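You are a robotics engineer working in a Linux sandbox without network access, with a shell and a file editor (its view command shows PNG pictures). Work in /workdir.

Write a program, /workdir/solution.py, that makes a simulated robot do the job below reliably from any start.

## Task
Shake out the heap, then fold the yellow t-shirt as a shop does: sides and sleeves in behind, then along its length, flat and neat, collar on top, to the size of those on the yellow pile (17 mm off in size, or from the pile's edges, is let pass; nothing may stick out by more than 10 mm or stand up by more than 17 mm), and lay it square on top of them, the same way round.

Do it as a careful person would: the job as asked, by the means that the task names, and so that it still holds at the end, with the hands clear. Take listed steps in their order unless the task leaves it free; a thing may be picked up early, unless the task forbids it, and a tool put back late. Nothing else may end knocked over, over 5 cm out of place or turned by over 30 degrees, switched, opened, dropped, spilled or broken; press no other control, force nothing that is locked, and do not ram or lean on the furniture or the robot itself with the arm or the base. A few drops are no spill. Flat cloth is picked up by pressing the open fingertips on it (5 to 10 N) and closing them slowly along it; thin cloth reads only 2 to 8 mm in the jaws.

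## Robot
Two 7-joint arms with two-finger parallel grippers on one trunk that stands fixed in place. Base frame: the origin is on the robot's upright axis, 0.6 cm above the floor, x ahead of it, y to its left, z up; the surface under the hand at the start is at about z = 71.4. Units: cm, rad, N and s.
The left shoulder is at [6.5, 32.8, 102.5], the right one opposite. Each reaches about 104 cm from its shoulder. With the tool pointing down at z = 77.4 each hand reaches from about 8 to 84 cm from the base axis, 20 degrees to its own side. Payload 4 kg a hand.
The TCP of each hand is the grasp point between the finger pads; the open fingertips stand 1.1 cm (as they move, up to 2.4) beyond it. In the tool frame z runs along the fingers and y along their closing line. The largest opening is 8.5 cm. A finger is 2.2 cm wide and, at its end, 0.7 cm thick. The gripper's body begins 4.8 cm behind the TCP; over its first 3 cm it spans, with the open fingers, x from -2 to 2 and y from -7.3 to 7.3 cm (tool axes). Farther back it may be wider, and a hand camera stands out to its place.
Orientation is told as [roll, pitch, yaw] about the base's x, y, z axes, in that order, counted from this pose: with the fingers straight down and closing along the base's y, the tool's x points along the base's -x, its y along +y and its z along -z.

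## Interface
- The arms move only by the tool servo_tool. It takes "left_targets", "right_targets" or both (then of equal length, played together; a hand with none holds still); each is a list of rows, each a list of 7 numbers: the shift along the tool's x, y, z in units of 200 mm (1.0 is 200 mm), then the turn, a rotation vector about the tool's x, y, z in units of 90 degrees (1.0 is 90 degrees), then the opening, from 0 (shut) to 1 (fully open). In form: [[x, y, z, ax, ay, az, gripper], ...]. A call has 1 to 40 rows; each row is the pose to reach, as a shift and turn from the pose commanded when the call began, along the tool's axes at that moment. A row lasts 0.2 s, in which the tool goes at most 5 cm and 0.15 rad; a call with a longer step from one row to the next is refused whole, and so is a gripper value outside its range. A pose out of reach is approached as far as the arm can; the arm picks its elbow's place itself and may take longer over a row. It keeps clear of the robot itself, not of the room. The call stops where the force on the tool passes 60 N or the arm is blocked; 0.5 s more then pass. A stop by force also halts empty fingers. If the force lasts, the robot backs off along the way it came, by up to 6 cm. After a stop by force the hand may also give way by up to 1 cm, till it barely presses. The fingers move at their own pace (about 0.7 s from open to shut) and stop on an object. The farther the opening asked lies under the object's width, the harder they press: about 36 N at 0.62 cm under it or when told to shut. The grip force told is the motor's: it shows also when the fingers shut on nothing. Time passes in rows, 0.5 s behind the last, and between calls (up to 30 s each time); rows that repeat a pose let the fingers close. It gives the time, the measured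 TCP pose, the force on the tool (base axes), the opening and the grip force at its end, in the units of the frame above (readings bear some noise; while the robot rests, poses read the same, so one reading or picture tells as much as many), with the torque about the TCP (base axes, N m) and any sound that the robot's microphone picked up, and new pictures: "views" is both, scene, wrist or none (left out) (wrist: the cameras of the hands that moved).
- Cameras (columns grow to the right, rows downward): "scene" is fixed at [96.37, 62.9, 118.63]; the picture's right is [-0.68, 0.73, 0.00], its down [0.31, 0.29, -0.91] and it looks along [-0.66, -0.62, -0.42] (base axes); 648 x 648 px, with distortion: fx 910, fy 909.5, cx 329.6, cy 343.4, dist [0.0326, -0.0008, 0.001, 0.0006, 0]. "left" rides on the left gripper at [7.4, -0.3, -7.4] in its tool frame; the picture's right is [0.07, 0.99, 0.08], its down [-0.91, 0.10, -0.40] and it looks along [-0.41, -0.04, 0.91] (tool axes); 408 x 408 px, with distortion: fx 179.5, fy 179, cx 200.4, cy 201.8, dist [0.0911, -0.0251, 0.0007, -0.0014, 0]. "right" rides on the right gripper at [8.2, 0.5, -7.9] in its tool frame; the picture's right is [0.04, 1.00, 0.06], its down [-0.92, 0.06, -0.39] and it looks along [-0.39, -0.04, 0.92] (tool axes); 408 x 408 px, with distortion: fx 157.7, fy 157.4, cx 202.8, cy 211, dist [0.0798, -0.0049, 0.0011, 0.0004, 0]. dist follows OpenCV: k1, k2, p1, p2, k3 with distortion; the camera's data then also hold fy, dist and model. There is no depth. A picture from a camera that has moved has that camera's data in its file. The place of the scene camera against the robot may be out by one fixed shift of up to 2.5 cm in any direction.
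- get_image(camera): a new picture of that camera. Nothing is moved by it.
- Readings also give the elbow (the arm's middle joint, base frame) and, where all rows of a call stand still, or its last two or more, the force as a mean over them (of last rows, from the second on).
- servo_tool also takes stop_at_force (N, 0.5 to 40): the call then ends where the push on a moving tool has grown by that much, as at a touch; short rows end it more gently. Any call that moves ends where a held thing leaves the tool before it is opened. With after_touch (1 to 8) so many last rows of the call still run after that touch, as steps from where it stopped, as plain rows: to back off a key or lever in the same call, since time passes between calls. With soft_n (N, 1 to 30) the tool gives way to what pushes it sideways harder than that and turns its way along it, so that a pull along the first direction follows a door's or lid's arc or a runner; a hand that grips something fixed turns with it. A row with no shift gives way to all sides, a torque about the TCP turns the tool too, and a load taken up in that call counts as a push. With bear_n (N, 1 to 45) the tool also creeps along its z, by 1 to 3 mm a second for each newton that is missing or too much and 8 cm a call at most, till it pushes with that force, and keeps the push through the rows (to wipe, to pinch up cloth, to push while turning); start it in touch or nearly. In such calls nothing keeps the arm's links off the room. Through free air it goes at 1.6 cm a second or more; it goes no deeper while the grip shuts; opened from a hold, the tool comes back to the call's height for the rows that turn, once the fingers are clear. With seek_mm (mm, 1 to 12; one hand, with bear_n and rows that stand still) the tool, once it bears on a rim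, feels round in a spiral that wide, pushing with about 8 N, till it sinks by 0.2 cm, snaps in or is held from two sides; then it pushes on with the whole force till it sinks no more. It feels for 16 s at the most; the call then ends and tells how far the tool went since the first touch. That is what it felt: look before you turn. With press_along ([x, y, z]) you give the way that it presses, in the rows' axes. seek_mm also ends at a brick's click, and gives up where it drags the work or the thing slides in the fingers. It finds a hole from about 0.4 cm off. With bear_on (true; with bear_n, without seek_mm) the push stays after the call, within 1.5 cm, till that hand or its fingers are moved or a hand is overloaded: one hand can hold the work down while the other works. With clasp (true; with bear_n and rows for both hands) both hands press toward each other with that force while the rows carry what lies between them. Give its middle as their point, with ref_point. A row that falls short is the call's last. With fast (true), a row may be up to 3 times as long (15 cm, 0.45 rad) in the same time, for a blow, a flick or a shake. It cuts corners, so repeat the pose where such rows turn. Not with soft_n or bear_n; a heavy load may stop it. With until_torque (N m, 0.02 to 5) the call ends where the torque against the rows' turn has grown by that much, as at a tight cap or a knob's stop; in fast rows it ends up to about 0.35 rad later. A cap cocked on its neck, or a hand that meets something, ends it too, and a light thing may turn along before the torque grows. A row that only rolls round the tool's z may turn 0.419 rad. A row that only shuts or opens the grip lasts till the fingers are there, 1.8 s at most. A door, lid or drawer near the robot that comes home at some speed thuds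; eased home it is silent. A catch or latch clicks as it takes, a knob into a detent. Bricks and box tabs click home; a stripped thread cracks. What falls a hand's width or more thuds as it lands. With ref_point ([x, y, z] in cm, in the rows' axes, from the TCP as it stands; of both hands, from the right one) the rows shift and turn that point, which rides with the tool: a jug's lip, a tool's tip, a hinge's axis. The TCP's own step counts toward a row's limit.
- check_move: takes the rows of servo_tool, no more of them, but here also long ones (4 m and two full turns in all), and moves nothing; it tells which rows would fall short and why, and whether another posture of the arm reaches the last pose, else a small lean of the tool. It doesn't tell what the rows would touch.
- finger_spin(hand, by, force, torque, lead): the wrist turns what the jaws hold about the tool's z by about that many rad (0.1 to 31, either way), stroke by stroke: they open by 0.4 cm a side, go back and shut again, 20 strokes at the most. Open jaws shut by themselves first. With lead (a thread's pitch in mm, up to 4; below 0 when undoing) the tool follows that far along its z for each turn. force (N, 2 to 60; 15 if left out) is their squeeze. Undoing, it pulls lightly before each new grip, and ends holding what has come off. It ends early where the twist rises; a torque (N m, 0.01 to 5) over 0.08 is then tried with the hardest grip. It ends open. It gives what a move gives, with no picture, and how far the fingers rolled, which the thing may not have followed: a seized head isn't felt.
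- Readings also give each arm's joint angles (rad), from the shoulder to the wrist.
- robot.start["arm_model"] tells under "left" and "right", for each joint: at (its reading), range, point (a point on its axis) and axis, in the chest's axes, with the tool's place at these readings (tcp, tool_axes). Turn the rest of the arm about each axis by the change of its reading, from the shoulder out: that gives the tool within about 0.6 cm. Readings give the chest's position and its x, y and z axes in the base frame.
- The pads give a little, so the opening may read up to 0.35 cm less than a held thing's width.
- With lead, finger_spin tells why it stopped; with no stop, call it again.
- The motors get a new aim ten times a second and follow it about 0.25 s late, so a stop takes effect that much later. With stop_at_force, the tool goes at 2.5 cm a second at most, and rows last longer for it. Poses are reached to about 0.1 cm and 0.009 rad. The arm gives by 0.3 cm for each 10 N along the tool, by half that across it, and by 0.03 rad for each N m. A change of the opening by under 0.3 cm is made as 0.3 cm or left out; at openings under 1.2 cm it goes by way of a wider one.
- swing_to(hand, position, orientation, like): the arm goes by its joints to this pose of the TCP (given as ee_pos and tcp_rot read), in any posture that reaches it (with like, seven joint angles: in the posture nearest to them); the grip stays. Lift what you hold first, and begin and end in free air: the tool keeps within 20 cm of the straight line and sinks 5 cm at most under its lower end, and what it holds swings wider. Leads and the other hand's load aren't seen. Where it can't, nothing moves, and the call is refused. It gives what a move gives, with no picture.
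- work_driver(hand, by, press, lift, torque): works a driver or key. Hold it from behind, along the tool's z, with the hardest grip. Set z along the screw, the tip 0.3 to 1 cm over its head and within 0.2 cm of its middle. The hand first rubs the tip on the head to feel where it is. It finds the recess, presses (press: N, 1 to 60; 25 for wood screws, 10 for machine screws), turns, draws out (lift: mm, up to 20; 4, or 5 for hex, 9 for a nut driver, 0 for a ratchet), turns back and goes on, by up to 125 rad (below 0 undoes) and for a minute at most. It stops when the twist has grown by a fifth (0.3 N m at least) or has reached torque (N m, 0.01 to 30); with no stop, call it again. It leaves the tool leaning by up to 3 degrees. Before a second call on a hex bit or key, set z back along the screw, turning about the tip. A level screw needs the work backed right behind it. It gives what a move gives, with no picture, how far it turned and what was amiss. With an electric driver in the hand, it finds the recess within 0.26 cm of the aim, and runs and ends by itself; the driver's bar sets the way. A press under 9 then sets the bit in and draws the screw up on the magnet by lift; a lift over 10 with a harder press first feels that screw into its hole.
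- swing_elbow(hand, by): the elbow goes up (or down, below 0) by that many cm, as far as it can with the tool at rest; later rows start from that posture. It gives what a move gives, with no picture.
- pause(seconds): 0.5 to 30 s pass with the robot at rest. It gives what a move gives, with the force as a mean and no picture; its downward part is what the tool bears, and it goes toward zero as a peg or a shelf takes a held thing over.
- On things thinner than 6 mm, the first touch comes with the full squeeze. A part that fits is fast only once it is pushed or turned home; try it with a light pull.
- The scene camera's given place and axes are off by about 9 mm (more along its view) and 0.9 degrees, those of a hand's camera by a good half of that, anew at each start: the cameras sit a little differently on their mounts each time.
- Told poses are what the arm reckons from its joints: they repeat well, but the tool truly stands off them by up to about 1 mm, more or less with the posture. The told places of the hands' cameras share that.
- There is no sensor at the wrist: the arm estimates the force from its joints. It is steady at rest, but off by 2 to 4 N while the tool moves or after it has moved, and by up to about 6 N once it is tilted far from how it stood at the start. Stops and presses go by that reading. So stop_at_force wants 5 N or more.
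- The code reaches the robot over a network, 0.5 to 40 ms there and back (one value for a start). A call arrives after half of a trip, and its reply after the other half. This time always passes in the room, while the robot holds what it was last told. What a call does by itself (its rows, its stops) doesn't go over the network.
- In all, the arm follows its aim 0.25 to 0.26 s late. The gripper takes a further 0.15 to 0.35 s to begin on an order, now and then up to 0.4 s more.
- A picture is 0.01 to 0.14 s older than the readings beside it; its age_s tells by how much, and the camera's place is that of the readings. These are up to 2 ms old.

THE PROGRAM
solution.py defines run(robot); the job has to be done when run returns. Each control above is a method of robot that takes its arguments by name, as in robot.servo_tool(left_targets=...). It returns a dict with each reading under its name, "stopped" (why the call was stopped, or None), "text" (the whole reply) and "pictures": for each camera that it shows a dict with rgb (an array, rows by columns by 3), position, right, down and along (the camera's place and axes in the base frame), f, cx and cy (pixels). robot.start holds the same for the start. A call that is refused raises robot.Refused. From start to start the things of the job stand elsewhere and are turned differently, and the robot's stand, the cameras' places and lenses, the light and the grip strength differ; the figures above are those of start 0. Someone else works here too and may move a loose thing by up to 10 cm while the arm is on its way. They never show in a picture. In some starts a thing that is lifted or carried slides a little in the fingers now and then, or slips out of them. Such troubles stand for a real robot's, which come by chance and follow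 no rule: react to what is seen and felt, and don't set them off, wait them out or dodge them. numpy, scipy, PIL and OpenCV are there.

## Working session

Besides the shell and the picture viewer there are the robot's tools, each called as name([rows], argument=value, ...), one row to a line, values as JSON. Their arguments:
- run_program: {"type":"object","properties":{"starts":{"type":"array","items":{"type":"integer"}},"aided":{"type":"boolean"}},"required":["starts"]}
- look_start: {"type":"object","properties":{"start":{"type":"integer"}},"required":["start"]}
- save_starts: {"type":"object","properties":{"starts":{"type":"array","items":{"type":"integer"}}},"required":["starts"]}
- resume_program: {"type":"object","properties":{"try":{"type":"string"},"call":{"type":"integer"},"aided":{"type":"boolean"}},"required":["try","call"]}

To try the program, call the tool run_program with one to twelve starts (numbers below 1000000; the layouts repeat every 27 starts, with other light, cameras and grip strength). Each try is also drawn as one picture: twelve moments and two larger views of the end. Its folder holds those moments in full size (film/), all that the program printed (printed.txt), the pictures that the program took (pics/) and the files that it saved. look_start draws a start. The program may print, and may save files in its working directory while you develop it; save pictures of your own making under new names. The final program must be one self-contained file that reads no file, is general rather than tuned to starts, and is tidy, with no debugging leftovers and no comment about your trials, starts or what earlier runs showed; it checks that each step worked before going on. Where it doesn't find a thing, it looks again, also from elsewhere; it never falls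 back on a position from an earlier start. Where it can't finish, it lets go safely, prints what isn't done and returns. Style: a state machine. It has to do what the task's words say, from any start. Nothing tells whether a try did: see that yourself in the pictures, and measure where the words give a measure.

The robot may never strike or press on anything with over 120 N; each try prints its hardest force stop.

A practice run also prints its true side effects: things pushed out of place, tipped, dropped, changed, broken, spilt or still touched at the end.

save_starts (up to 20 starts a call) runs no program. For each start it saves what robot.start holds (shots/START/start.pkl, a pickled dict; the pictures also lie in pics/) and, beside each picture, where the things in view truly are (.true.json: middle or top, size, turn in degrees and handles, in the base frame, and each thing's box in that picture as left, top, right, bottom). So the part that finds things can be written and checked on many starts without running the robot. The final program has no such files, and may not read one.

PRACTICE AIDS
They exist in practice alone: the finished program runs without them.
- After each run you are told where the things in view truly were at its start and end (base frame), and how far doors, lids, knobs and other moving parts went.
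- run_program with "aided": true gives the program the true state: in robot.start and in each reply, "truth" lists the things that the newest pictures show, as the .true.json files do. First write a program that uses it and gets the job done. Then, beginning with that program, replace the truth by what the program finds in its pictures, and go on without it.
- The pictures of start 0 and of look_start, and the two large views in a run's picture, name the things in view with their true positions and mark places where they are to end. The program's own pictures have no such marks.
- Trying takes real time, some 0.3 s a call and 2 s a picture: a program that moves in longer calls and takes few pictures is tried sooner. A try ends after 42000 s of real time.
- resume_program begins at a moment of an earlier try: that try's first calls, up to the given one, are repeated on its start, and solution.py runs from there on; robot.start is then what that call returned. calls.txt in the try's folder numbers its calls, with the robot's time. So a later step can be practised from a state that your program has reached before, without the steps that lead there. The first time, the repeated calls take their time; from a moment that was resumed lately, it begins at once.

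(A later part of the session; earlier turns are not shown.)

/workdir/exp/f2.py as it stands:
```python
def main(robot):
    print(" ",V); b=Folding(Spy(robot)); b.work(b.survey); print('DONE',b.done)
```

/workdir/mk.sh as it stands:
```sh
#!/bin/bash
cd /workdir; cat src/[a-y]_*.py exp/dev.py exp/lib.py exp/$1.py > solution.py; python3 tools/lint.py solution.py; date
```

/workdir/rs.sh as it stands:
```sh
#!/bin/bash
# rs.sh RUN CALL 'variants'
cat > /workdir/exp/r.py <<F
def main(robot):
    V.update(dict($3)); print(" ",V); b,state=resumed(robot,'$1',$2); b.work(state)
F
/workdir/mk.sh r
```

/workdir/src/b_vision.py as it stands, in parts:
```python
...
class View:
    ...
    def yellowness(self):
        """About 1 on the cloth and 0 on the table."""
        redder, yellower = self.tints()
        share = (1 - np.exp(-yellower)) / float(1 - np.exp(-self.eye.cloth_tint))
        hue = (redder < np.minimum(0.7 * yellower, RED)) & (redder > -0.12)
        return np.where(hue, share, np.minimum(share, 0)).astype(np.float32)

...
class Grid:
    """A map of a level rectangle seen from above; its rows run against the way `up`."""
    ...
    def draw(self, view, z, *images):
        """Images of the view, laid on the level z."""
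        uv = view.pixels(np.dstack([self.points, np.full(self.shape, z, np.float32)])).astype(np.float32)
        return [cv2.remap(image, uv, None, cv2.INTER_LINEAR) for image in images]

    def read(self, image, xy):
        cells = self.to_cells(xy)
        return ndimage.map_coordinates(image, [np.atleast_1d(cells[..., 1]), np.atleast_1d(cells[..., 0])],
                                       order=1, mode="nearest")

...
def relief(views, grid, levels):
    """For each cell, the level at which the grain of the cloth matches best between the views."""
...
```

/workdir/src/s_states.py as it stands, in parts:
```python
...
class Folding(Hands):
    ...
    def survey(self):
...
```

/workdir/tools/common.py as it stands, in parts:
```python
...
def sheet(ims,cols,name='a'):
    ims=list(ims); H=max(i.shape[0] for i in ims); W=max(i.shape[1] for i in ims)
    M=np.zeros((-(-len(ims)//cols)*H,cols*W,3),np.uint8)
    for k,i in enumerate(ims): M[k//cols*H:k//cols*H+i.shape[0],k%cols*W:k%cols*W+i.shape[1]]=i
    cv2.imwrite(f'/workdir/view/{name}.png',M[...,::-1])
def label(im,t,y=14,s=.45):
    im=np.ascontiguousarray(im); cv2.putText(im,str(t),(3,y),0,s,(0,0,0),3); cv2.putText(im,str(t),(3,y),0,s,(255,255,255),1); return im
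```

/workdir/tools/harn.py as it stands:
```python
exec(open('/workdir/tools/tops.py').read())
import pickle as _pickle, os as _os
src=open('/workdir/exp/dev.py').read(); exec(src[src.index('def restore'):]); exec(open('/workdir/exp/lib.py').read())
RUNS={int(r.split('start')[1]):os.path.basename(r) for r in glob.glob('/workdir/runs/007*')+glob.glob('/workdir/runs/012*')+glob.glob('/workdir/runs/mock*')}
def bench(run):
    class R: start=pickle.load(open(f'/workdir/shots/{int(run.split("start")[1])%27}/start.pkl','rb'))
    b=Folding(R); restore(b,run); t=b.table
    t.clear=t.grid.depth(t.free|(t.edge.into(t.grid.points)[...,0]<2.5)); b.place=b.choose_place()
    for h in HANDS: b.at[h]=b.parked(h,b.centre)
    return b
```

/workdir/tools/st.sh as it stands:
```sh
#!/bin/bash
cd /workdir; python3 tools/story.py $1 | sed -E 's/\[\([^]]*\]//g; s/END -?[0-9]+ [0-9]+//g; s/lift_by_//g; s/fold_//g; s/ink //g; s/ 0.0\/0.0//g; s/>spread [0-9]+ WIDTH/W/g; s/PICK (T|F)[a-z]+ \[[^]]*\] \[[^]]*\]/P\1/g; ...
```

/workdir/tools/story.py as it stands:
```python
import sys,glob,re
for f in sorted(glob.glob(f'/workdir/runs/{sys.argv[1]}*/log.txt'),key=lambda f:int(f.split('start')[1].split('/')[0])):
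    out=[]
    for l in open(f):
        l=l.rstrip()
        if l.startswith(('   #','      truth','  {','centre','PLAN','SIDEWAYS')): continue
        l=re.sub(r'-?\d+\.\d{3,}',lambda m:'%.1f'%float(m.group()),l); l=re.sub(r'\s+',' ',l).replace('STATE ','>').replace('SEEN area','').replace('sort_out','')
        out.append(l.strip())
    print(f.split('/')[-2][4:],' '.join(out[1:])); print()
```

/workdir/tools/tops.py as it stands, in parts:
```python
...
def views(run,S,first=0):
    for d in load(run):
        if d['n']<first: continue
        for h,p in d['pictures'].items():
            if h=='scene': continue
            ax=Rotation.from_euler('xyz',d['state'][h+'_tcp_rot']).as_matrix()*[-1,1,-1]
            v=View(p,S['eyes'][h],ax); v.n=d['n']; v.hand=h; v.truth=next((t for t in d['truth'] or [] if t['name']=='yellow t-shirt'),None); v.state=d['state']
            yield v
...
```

```bash
cd /workdir; tools/st.sh 024 | cut -c1-1000;  python3 tools/pinches.py 024 fold_length; python3 tools/finals.py 024
```

```text
start81 > 51 263 hem 0.00 >pick_up 55 >shake_out 60 W 43.2 > 96 982 hem 0.82 36.8/6.4 PT >hem 100 > 113 1258 hem 1.00 flat 0.88 up False r1.4 >first_side 117 SIDE 0.9 first_side: the first side doesn't lie neatly >recover 133 > 134 1007 hem 0.68 >pick_up 138 >shake_out 143 W 51.0 > 181 1093 hem 0.00 PF >tips 185 W 47.9 > 200 1064 hem 1.00 flat 0.58 up True r10.1 >hem 204 > 217 1462 hem 1.00 flat 1.00 up False r0.1 >first_side 221 SIDE 1.0 >second_side 237 STRIP 43.9 17.1 0.8 >length 253 >stack 265 PACKET 22.2 17.6 0.2 >check 286 RESULT [-0.12 -0.21] -0.6 22.8 18.3 0.5 0.3 0.3 HEIGHT 7.1 8.1 56.7 [-3.69 0.28] >finish 295 DONE True
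start83 > 51 263 hem 0.00 >pick_up 55 >shake_out 60 W 48.9 > 98 579 hem 0.48 PF >tips 102 MISSED ['left'] MISSED ['left'] W 50.9 > 134 521 hem 0.00 PT >hem 138 > 151 1159 hem 0.00 >hem 155 > 168 1228 hem 0.00 >hem 172 > 185 1286 hem 0.85 >hem 189 > 202 1312 hem 1.00 flat 0.98 up False r1.0 >first_side 206 SIDE 0.7 >second_side 222 STRIP 42.2 17.5 0.8 >length 238 >stack 250 PACKET 21.4 17.9 0.6 >check 271 RESULT [-0.14 0.08] -1.3 22.8 19.2 1.2 0.8 0.5 HEIGHT 6.9 7.6 48.3 [-2.59 1.84] >finish 280 DONE True
start86 POSTURE right [1.07, 0.7, 2.1, 2.0, -0.6, 1.6, -0.3] > 52 273 hem 0.00 >pick_up 56 >shake_out 61 W 46.6 > 96 748 hem 0.60 PT >hem 100 >change_corners 112 >hem 116 > 129 POSTURE right [2.9, -0.6, 1.6, 0.6, 0.9, 2.1, -0.92] 1400 hem 1.00 flat 0.97 up False r0.5 >hem 134 hem: a hand didn't get to its place >recover 140 > 145 302 hem 0.00 >pick_up 149 >shake_out 154 W 45.3 > 190 764 hem 0.66 PF >tips 194 W 44.3 > 211 668 hem 0.63 PF >tips 215 >spread 220 spread: the cloth slipped out of a hand >recover 232 > 237 327 hem 0.00 >pick_up 241 >shake_out 246 W 46.0 > 281 756 hem 0.72 PF >finish 285 DONE False
start88 > 51 311 hem 0.00 >pick_up 55 >shake_out 60 W 47.0 > 96 673 hem 0.00 PF >pick_up 100 >shake_out 105 W 47.2 > 141 630 hem 0.47 PF >pick_up 145 >shake_out 150 W 48.4 > 186 949 hem 0.00 38.1/4.4 PF >tips 190 W 50.7 > 208 1098 hem 1.00 flat 0.68 up True r10.1 >hem 212 > 225 1437 hem 1.00 54.3/6.2 flat 0.91 up True r0.0 >hem 229 >change_corners 241 >hem 245 > 258 1419 hem 1.00 flat 0.99 up False r-0.3 >first_side 262 SIDE 1.0 >second_side 278 STRIP 45.0 17.1 0.2 >length 295 >stack 307 PACKET 21.2 16.8 0.6 >check 328 RESULT [-0.52 -0.04] -1.4 22.3 18.5 0.8 0.7 0.3 HEIGHT 6.6 7.8 54.2 [-3.45 0.1 ] >finish 337 DONE True
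start89 > 51 360 hem 0.00 >pick_up 55 >shake_out 60 W 48.0 > 96 1037 hem 1.00 flat 0.54 up True r10.7 >hem 100 > 113 1446 hem 1.00 flat 1.00 up False r0.1 >first_side 117 SIDE 1.0 >second_side 133 STRIP 43.3 17.8 0.7 >length 149 >stack 161 PACKET 21.4 17.4 0.3 >check 182 RESULT [-0.51 -0.13] 0.7 23.8 18.7 1.3 0.4 0.5 HEIGHT 6.3 7.2 60.3 [-2.63 0.56] >finish 191 DONE True
start91 > 51 284 hem 0.00 13.2/0.8 >pick_up 55 >shake_out 60 W 47.9 > 96 997 hem 0.98 flat 0.55 up True r14.4 >hem 100 > 113 1499 hem 1.00 flat 1.00 up False r-0.1 >first_side 117 SIDE 1.0 >second_side 133 STRIP 44.1 17.3 0.4 >length 149 >stack 163 PACKET 22.3 17.7 0.6 >check 184 RESULT [0.34 0.28] -0.0 23.1 18.3 0.7 0.4 0.5 HEIGHT 7.5 7.8 63.4 [-2.44 1.6 ] >finish 193 DONE True
start93 > 54 332 hem 0.00 >pick_up 58 >shake_out 63 W 46.8 > 100 859 hem 0.74 PT >hem 104 > 117 1333 hem 1.00 58.3/8.0 flat 0.80 up True r1.5 >hem 121 >change_corners 133 POSTURE left [-2.7, -0.6, -1.7, 0.8, -0.7, 2.1, 0.3] >hem 138 > 151 1386 hem 1.00 flat 1.00 up False r0.3 >first_side 155 SIDE 0.9 >second_side 171 STRIP 42.5 17.4 0.4 >length 187 >stack 199 PACKET 21.4 18.2 0.6 >check 220 RESULT [-0.06 -0.07] -2.3 23.0 19.8 2.0 0.9 0.8 HEIGHT 6.6 7.1 65.0 [-2.67 1.15] >take_back 229 take_back: the shirt didn't lie neatly on the pile >recover 234 > 239 344 hem 0.00 47.3/3.1 >pick_up 243 >shake_out 248 W 49.9 > 285 704 hem 0.69 PF >finish 289 DONE False
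start95 > 51 350 hem 0.00 >pick_up 55 >shake_out 60 W 47.2 > 96 870 hem 0.71 15.8/1.3 PT >hem 100 > 113 1402 hem 1.00 flat 0.84 up False r0.8 >first_side 118 SIDE 1.0 >second_side 134 STRIP 43.4 16.9 0.8 >length 150 >stack 162 PACKET 21.0 17.4 0.4 >check 183 RESULT [0.01 0.44] -1.0 23.2 18.2 0.8 0.6 0.5 HEIGHT 6.9 7.9 50.8 [-3.24 1.51] >finish 192 DONE True
start96 > 51 347 hem 0.00 >pick_up 55 >shake_out 60 W 50.1 spread: the cloth slipped out of a hand >recover 96 > 101 297 hem 0.00 >pick_up 105 >shake_out 110 W 51.4 > 146 937 hem 0.00 PF >tips 150 W 45.5 > 167 973 hem 0.98 flat 0.54 up True r13.1 >hem 171 > 184 1474 hem 1.00 flat 1.00 up False r0.1 >first_side 188 SIDE 1.0 >second_side 204 STRIP 43.2 17.2 0.4 >length 220 MISSED ['right'] >stack 238 PACKET 21.6 17.8 0.5 >check 259 RESULT [-0.43 0.47] 0.1 22.4 18.4 1.5 1.1 0.5 HEIGHT 7.1 8.0 68.6 [-3.67 1.92] >finish 268 DONE True
start100 > 51 326 hem 0.00 >pick_up 55 >shake_out 60 W 44.4 > 96 733 hem 0.00 PF >pick_up 100 >shake_out 105 W 49.5 > 143 674 hem 0.70 PT >hem 147 MISSED ['left'] > 166 1345 hem 1.00 58.3/8.3 flat 0.88 up True r1.6 >hem 170 >change_corners 182 POSTURE left [-2.4, -0.8, -1.7, 0.7, -0.9, 2.0, 0.25] >hem 187 > 200 1341 hem 1.00 flat 0.71 up False r0.5 >hem 204 > 217 1340 hem 1.00 flat 1.00 up False r0.3 >first_side 221 SIDE 0.9 >second_side 237 STRIP 42.8 16.1 0.5 >length 254 >stack 266 PACKET 20.9 16.0 0.5 >check 287 RESULT [-0.22 0.09] -2.8 23.3 17.4 0.8 0.5 0.3 HEIGHT 6.8 7.8 64.04 [-3.29 1.44] >finish 296 DONE True
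start101 > 51 354 hem 0.00 >pick_up 55 >shake_out 60 W 46.9 > 97 822 hem 0.00 PF >tips 101 W 51.5 > 119 1071 hem 1.00 flat 0.65 up True r11.2 >hem 123 > 136 1446 hem 1.00 flat 1.00 up False r-0.1 >first_side 140 SIDE 1.0 >second_side 156 STRIP 43.8 16.9 0.4 >length 172 >stack 185 PACKET 21.8 16.8 0.6 >check 206 RESULT [-0.32 -0.15] -3.7 22.8 17.4 0.6 0.6 0.6 HEIGHT 7.0 8.2 54.6 [-2.74 0.63] >finish 215 DONE True
start102 > 51 258 hem 0.00 >pick_up 55 >shake_out 60 W 47.6 > 97 893 hem 0.71 PT >hem 101 > 114 1215 hem 0.75 >hem 118 > 131 1237 hem 0.97 flat 0.92 up False r1.0 >first_side 135 SIDE 0.8 first_side: the first side doesn't lie neatly >recover 151 > 152 990 hem 0.73 >pick_up 156 >shake_out 161 W 48.3 > 198 1001 hem 1.00 flat 0.51 up True r12.1 >hem 202 > 215 1435 hem 1.00 52.4/8.8 flat 0.90 up True r0.6 >hem 219 >change_corners 231 POSTURE left [-2.62, -0.7, -1.7, 0.9, -0.75, 2.0, 0.3] >hem 236 > 249 1473 hem 1.00 flat 0.99 up False r0.2 >first_side 253 SIDE 1.0 >second_side 270 STRIP 43.4 17.1 0.6 >length 286 MISSED ['right'] >stack 304 PACKET 24.8 17.4 1.6 stack: the fold isn't neat >recover 311 > 312 386 hem 0.00 >finish 316 DONE False
81 256 fold_length  l lean 0.60 dF  7.2 z -0.16  0.26 o 0.49>0.46 | r lean 0.60 dF  5.0 z -0.04  0.43 o 0.42>0.42
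83 241 fold_length  l lean 0.26 dF 10.5 z -0.06  0.35 o 0.36>0.36 | r lean 0.75 dF  7.6 z  0.11  0.53 o 0.41>0.36
88 298 fold_length  l lean 0.26 dF  6.0 z -0.05  0.40 o 0.40>0.40 | r lean 0.75 dF  3.4 z  0.05  0.43 o 0.56>0.35
89 152 fold_length  l lean 0.36 dF  7.8 z -0.06  0.40 o 0.53>0.53 | r lean 0.75 dF -0.8 z  0.02  0.42 o 0.36>0.36
91 154 fold_length  l lean 0.26 dF  0.7 z  0.09  0.51 o 0.40>0.40 | r lean 0.80 dF  0.8 z  0.07  0.52 o 0.40>0.40
93 190 fold_length  l lean 0.26 dF  5.6 z -0.04  0.44 o 0.59>0.40 | r lean 0.90 dF  2.3 z  0.15  0.56 o 0.33>0.29
95 153 fold_length  l lean 0.26 dF  7.1 z -0.08  0.37 o 0.45>0.45 | r lean 0.65 dF  6.0 z -0.07  0.40 o 0.35>0.35
96 223 fold_length  l lean 0.07 dF  6.6 z -0.03  0.43 o 0.36>- | r lean 1.00 dF  4.9 z -0.08  0.33 o 0.23>2.03
96 229 fold_length  r lean 1.00 dF  5.0 z -0.08  0.34 o 0.29>0.20
100 257 fold_length  l lean 0.50 dF  5.8 z -0.00  0.40 o 0.61>0.58 | r lean 0.51 dF  5.1 z -0.03  0.42 o 0.43>0.40
101 176 fold_length  l lean 0.06 dF 10.4 z -0.04  0.40 o 0.36>0.36 | r lean 0.91 dF  5.4 z  0.04  0.41 o 0.32>0.32
102 289 fold_length  l lean 0.26 dF  9.8 z -0.03  0.39 o 0.41>- | r lean 0.89 dF  2.5 z  0.02  0.39 o 0.19>1.99
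102 295 fold_length  r lean 0.90 dF  3.0 z  0.05  0.46 o 0.31>0.29
```

View /workdir/view/a.png

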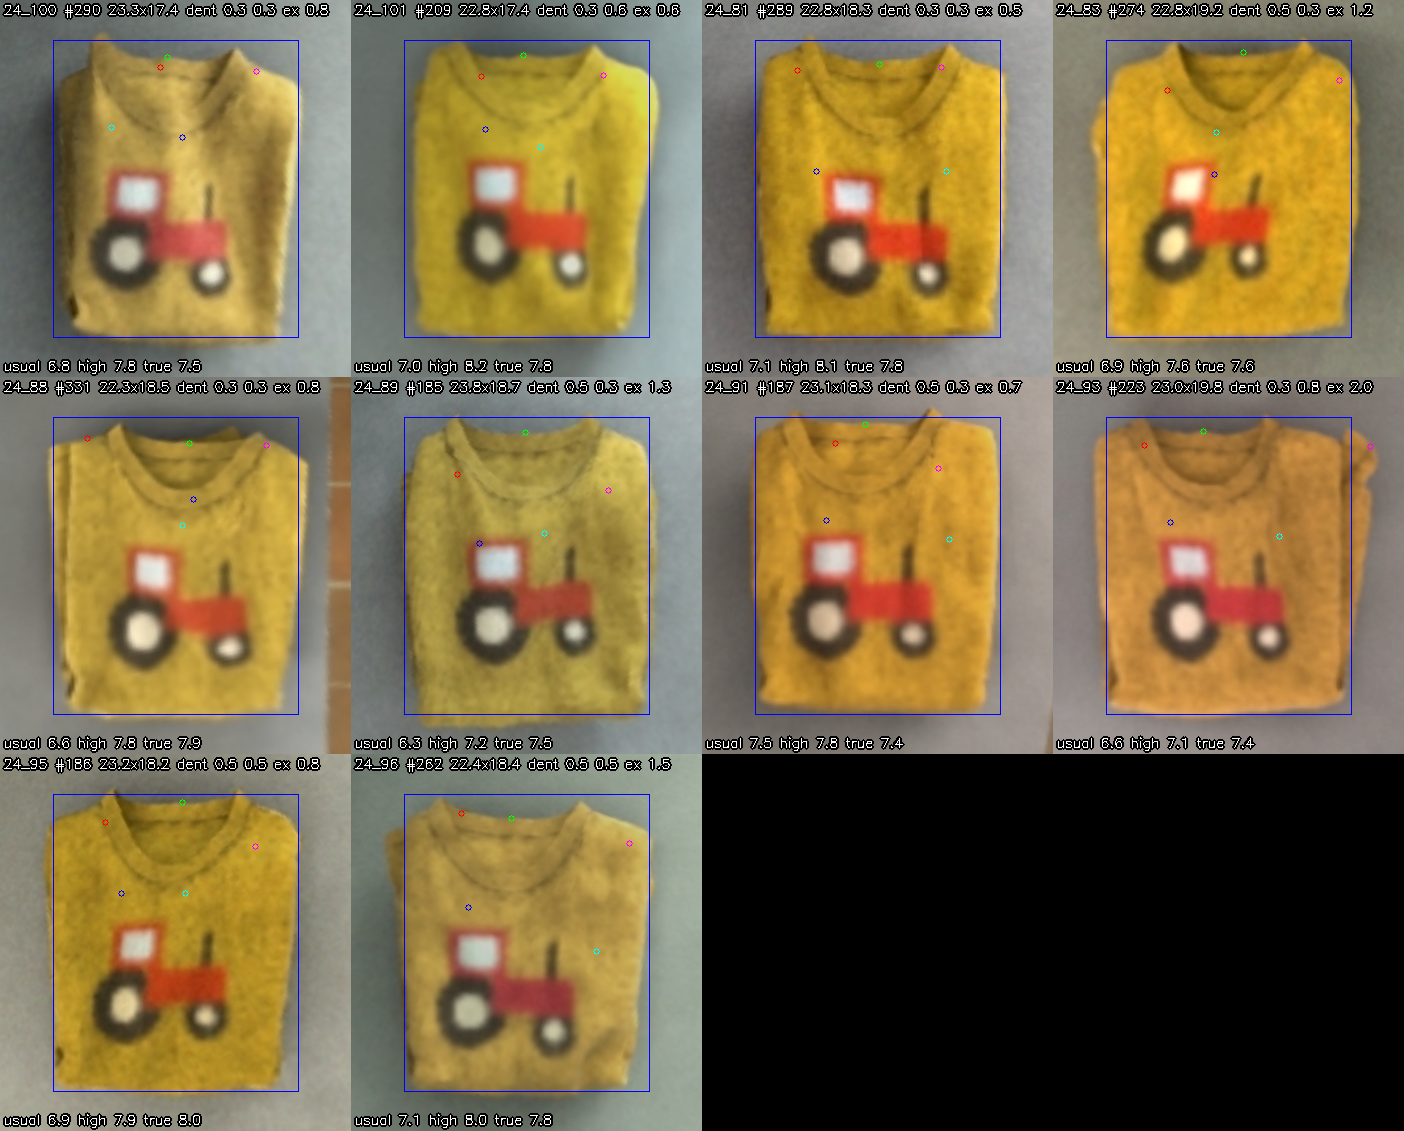

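```bash
cd /workdir && cat > tools/rel.py <<'EOF'
exec(open('/workdir/tools/harn.py').read())
import re
T=[]
for f in sorted(sum((glob.glob(f'/workdir/runs/{r}*/log.txt') for r in sys.argv[1:]),[])):
    run=f.split('/')[-2]; txt=open(f).read()
    for n,res in zip(re.findall(r'STATE check (\d+)',txt),re.findall(r'RESULT (.*)',txt)):
        S=survey(run); V3=[v for v in views(run,S,int(n)+1)][:3]; v=V3[0]; P=S['P']
        g=Grid(P.origin,(28,26),.25,P.angle); H=relief(V3,g,S['pile_z']+np.arange(-1,6,.1))-S['z']
        im=cv2.applyColorMap(np.clip((H-3.5)/5*255,0,255).astype('u1'),cv2.COLORMAP_TURBO)[...,::-1]
        y,=g.draw(v,S['pile_z']+2,v.yellowness()); im[y<.5]=0
        im=cv2.resize(im,None,fx=2.5,fy=2.5,interpolation=cv2.INTER_NEAREST)
        T.append(label(im,'%s %s'%(run[1:3]+'_'+run[9:],'true %.1f'%(v.truth['top_z']-S['z']) if v.truth else '')))
bar=cv2.applyColorMap(np.tile(np.linspace(255,0,280)[:,None],(1,60)).astype('u1'),cv2.COLORMAP_TURBO)[...,::-1]
for z in range(4,9): bar=label(bar,z,int((8.5-z)/5*280))
sheet(T+[bar],6)
EOF
python3 tools/rel.py 024
```

```text
(no output)
```

View /workdir/view/a.png

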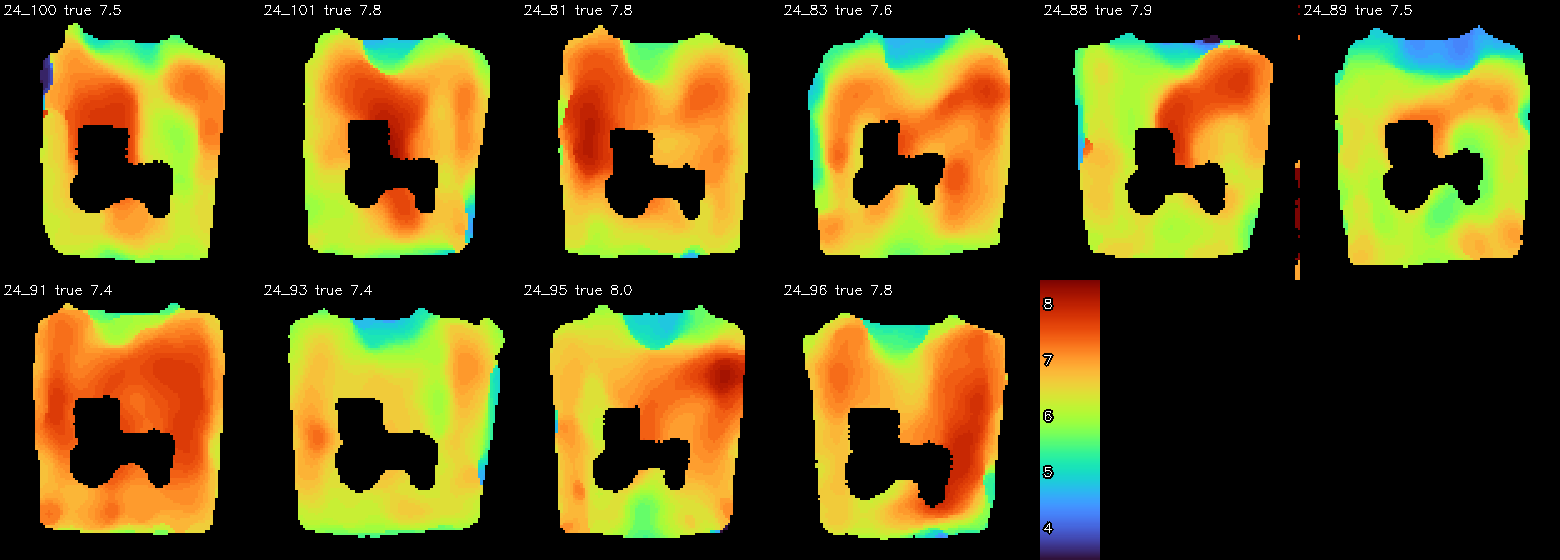

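```bash
cd /workdir && wc -l src/*.py exp/dev.py exp/lib.py exp/f2.py mk.sh rs.sh && cat src/a_motion.py
```

```text
  281 src/a_motion.py
  323 src/b_vision.py
  130 src/c_shirt.py
  185 src/m_bench.py
  230 src/n_hands.py
  463 src/s_states.py
   56 exp/dev.py
   25 exp/lib.py
    2 exp/f2.py
    2 mk.sh
    7 rs.sh
 1704 total
from collections import namedtuple
from contextlib import suppress
from itertools import combinations, permutations, product

import numpy as np
import cv2
from scipy import ndimage, optimize
from scipy.spatial.transform import Rotation

HANDS = ("left", "right")
FULL_OPENING = 8.5
TIP = 2.4                # shut fingertips beyond the TCP
CAMERA = np.array([8.0, 0.0, -7.8])      # roughly where a hand carries its camera
JOINT_MARGINS = np.array([0.1] * 6 + [0.35])
X, Y, Z, YAW, LEAN_X, LEAN_Y, GAP = range(7)


class Trouble(Exception):
    """A step could not be done."""


def unit(v):
    v = np.asarray(v, float)
    return v / max(np.linalg.norm(v), 1e-9)


def heading(angle):
    return np.array([np.cos(angle), np.sin(angle)])


def angle_of(v):
    return float(np.arctan2(v[1], v[0]))


def across(v):
    """The plane vector v turned a quarter turn to the left."""
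    return np.array([-v[1], v[0]])


def wrap(angle):
    return (angle + np.pi) % (2 * np.pi) - np.pi


def rectangle(length, width):
    return np.array([[1, 1], [1, -1], [-1, -1], [-1, 1]]) * [length / 2, width / 2]


def other(hand):
    return "right" if hand == "left" else "left"


def pose(xy, z, yaw, lean=(0.0, 0.0), gap=0.0):
    """Place of the shut fingertips, bearing of the camera's side, lean of the fingers, opening."""
    return np.array([xy[0], xy[1], z, yaw, lean[0], lean[1], gap], float)


def changed(p, dz=0.0, gap=None, shift=(0.0, 0.0)):
    q = p.copy()
    q[:3] += (shift[0], shift[1], dz)
    if gap is not None:
        q[GAP] = gap
    return q


def lean_matrix(lean):
    return cv2.Rodrigues(np.array([lean[1], -lean[0], 0.0]))[0]


def tool_frame(p):
    """TCP and tool axes (columns) of a pose."""
    c, s = heading(p[YAW])
    axes = lean_matrix(p[LEAN_X:GAP]) @ np.array([[c, s, 0], [s, -c, 0], [0, 0, -1]])
    return p[:3] - TIP * axes[:, 2], axes


def fingertips(p):
    """The outer corners of both fingertips, which draw back as they open."""
    drawn_back = 5.69 - np.sqrt(5.715 ** 2 - (p[GAP] / 2 - 0.55) ** 2)
    return p[:3] + np.c_[rectangle(2.2, p[GAP] + 1.4), [-drawn_back] * 4] @ tool_frame(p)[1].T


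def set_down(p, z):
    """The pose moved up or down till its lowest fingertip is at the level z."""
    return changed(p, z - fingertips(p)[:, 2].min())


class Arm:
    """What one arm reaches with its elbow up."""

    def __init__(self, model, chest):
        points = np.array(model["point"]) + chest
        self.shoulder = np.array([points[0, 0], points[0, 1], points[1, 2]])
        self.upper = np.linalg.norm(points[3] - points[1])
        self.fore = np.linalg.norm(points[5] - points[3])
        self.hand = np.linalg.norm(np.array(model["tcp"]) + chest - points[5])
        self.sense = np.sign(model["axis"][0][2])
        self.limits = np.array(model["range"])[:, 1]

    def bearing(self, xy):
        return angle_of(np.asarray(xy[:2]) - self.shoulder[:2])

    def wrist(self, p):
        """Where the wrist is, from the shoulder."""
        tcp, axes = tool_frame(p)
        return tcp - self.hand * axes[:, 2] - self.shoulder

    def joints(self, p):
        """Joint angles for a pose, or None where the wrist is too far or too near."""
        wrist, axes = self.wrist(p), tool_frame(p)[1]
        a, b, d = self.upper, self.fore, np.linalg.norm(wrist)
        if not 27.0 < d < a + b - 1.2:
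            return None
        swing = angle_of(wrist)
        elbow = np.pi - np.arccos((a * a + b * b - d * d) / (2 * a * b))
        lift = np.arccos(wrist[2] / d) - np.arccos((a * a + d * d - b * b) / (2 * a * d))
        (cs, ss), (cp, sp) = heading(swing), heading(lift + elbow)
        forearm = np.array([[cs * cp, -ss, cs * sp], [ss * cp, cs, ss * sp], [-sp, 0, cp]])
        m = forearm.T @ axes * [-1, -1, 1]
        roll, bend = np.arctan2(m[1, 2], m[0, 2]), np.arccos(np.clip(m[2, 2], -1, 1))
        spin = np.arctan2(m[2, 1], -m[2, 0])
        if abs(roll) > 2.0:
            roll, bend, spin = wrap(roll + np.pi), -bend, spin + np.pi
        spin = swing - p[YAW] + wrap(spin - swing + p[YAW])
        return np.array([self.sense * swing, lift, 0.0, elbow, -self.sense * roll, bend, -self.sense * spin])

    def reaches(self, p, joints=7):
        q = self.joints(p)
        return q is not None and bool(np.all((np.abs(q) < self.limits - JOINT_MARGINS)[:joints]))

    def leaning(self, p, most=1.3):
        """The pose with the least further lean along the arm that is in reach, or None."""
        out = heading(self.bearing(p)) * (1 if np.linalg.norm(self.wrist(p)) > 33 else -1)
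        for extra in np.arange(0.0, most + 1e-6, 0.05):
            q = p.copy()
            q[LEAN_X:GAP] += extra * out
            if self.reaches(q, joints=6):
                return q
        return None

    def watching(self, target, distance, turn=0.0, aside=(0.0, 0.0)):
        """A pose whose camera has the target at that distance, clear of the fingers; or None."""
        bearing = self.bearing(target)
        offset = CAMERA + [aside[0] * distance, aside[1] * distance, distance - TIP]
        for lean in np.arange(0.0, 1.3, 0.05):
            p = pose((0, 0), 0, bearing + turn, lean * heading(bearing), FULL_OPENING)
            p[:3] = target - tool_frame(p)[1] @ offset
            if self.reaches(p):
                return p
        return None

    def balls(self, p):
        """Middles and radii of balls that cover the hand and the arm."""
        tcp, axes = tool_frame(p)
        finger, knuckle = 0.6 + p[GAP] / 2, 3.6 + p[GAP] / 4
        local = np.array([[0, finger, 0, 1.8], [0, -finger, 0, 1.8], [0, knuckle, -6, 2.4], [0, -knuckle, -6, 2.4],
                          [*CAMERA, 3.0], [6, 0, -16, 4.5], [-4, 0, -10, 3.5]]
                         + [[0, 0, z, 5.0] for z in (-11, -16, -21, -26, -31)])
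        wrist = tcp - self.hand * axes[:, 2]
        span = np.linalg.norm(wrist - self.shoulder)
        along = (wrist - self.shoulder) / span
        foot = (self.upper ** 2 - self.fore ** 2 + span ** 2) / (2 * span)
        rise = np.sqrt(max(self.upper ** 2 - foot ** 2, 0))
        elbow = self.shoulder + foot * along + rise * unit(np.array([0, 0, 1]) - along[2] * along)
        shares = np.linspace(0.2, 1, 5)
        limbs = [end + np.outer(shares, elbow - end) for end in (wrist, self.shoulder)]
        column = self.shoulder - np.outer([0, 7, 14, 21], [0, 0, 1])
        return (np.vstack([tcp + local[:, :3] @ axes.T, *limbs, column]),
                np.r_[local[:, 3], np.tile(5 + 0.17 * rise * shares, 2), [5.5] * 4])


def room_between(first, second):
    """The least distance between two sets of balls."""
    (a, ra), (b, rb) = first, second
    return float((np.linalg.norm(a[:, None] - b, axis=2) - ra[:, None] - rb).min())


class Motion:
    """Plays paths of poses on the two hands."""

    def __init__(self, robot):
        self.robot = robot
        self.reading = robot.start
        chest = np.array(robot.start["chest position"])
        self.arm = {h: Arm(robot.start["arm_model"][h], chest) for h in HANDS}
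        self.at = {}
        for h in HANDS:
            self.at[h] = self.measured(h)

    def measured(self, hand):
        axes = self.axes(hand)
        tip = np.array(self.reading[hand + "_ee_pos"]) + TIP * axes[:, 2]
        lean = unit(axes[:2, 2]) * np.arccos(np.clip(-axes[2, 2], -1, 1))
        bearing = self.arm[hand].bearing(tip)
        yaw = bearing + wrap(angle_of(lean_matrix(lean).T @ axes[:, 0]) - bearing)
        return pose(tip, tip[2], yaw, lean, min(self.opening(hand), FULL_OPENING))

    def axes(self, hand):
        return Rotation.from_euler("xyz", self.reading[hand + "_tcp_rot"]).as_matrix() * [-1, 1, -1]

    def opening(self, hand):
        return float(self.reading[hand + "_opening"])

    def force(self, hand):
        return np.array(self.reading[hand + "_contact_force"])

    def note(self, reply):
        """Keeps a reply; tells whether the hands stand where they were sent."""
        self.reading = reply
        arrived = True
        for h in HANDS:
            real = self.measured(h)
            off = np.linalg.norm(real[:3] - self.at[h][:3]) > 0.9
            off = off or np.abs(tool_frame(real)[1] - tool_frame(self.at[h])[1]).max() > 0.05
            if off:
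                self.at[h] = changed(real, gap=self.at[h][GAP])
                arrived = False
        return arrived and not reply["stopped"]

    def clearance(self, poses):
        """The least distance between the two arms at these poses."""
        return room_between(*(self.arm[h].balls(poses.get(h, self.at[h])) for h in HANDS))

    def rows(self, hand, poses):
        origin, frame = tool_frame(self.at[hand])
        rows = []
        for p in poses:
            tcp, axes = tool_frame(p)
            turn = Rotation.from_matrix(frame.T @ axes).as_rotvec() / (np.pi / 2)
            row = [*(frame.T @ (tcp - origin) / 20.0), *turn, np.clip(p[GAP] / FULL_OPENING, 0, 1)]
            rows.append([float(v) for v in row])
        return rows

    def play(self, paths, **options):
        """One row for each pose of the paths; tells whether all were done."""
        count = len(next(iter(paths.values())))
        for first in range(0, count, 40):
            part = {h: path[first:first + 40] for h, path in paths.items()}
            reply = self.robot.servo_tool(**{h + "_targets": self.rows(h, part[h]) for h in part}, **options)
            for h in part:
                self.at[h] = part[h][-1].copy()
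            done = self.note(reply)
            if reply["stopped"] or "bear_n" in options or "out of reach" in reply["text"]:
                for h in part:
                    self.at[h] = changed(self.measured(h), gap=part[h][-1][GAP])
            if not done:
                return False
        return True

    def between(self, stations, step=4.6, turn=0.14):
        """Paths through the stations (each a dict of poses by hand) in rows of at most that step and turn."""
        hands = [h for h in HANDS if any(h in s for s in stations)]
        last = {h: self.at[h] for h in hands}
        paths = {h: [] for h in hands}
        for station in stations:
            goal = {h: station.get(h, last[h]) for h in hands}
            count = 1
            for h in hands:
                d = goal[h] - last[h]
                spin = abs(d[YAW]) + np.linalg.norm(d[LEAN_X:GAP])
                way = np.linalg.norm(d[:3]) + TIP * np.linalg.norm(d[LEAN_X:GAP])
                count = max(count, int(np.ceil(max(way / station.get("step", step), spin / turn) - 1e-6)))
            for h in hands:
                paths[h] += [last[h] + (goal[h] - last[h]) * k / count for k in range(1, count + 1)]
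            last = goal
        return paths

    def go(self, *stations, step=4.6, **options):
        if step > 5.0:
            return self.play(self.between(stations, step, 0.03 * step), fast=True, **options)
        return self.play(self.between(stations, step), **options)

    def swing(self, hand, p):
        """Goes to a pose by the joints, into the posture with the elbow up."""
        tcp, axes = tool_frame(p)
        angles = Rotation.from_matrix(axes * [-1, 1, -1]).as_euler("xyz")
        self.reading = self.robot.swing_to(hand=hand, position=tcp.tolist(), orientation=angles.tolist(),
                                           like=self.arm[hand].joints(p).tolist())
        self.at[hand] = changed(self.measured(hand), gap=self.at[hand][GAP])

    def rest(self, seconds=0.5):
        self.note(self.robot.pause(seconds=seconds))
```

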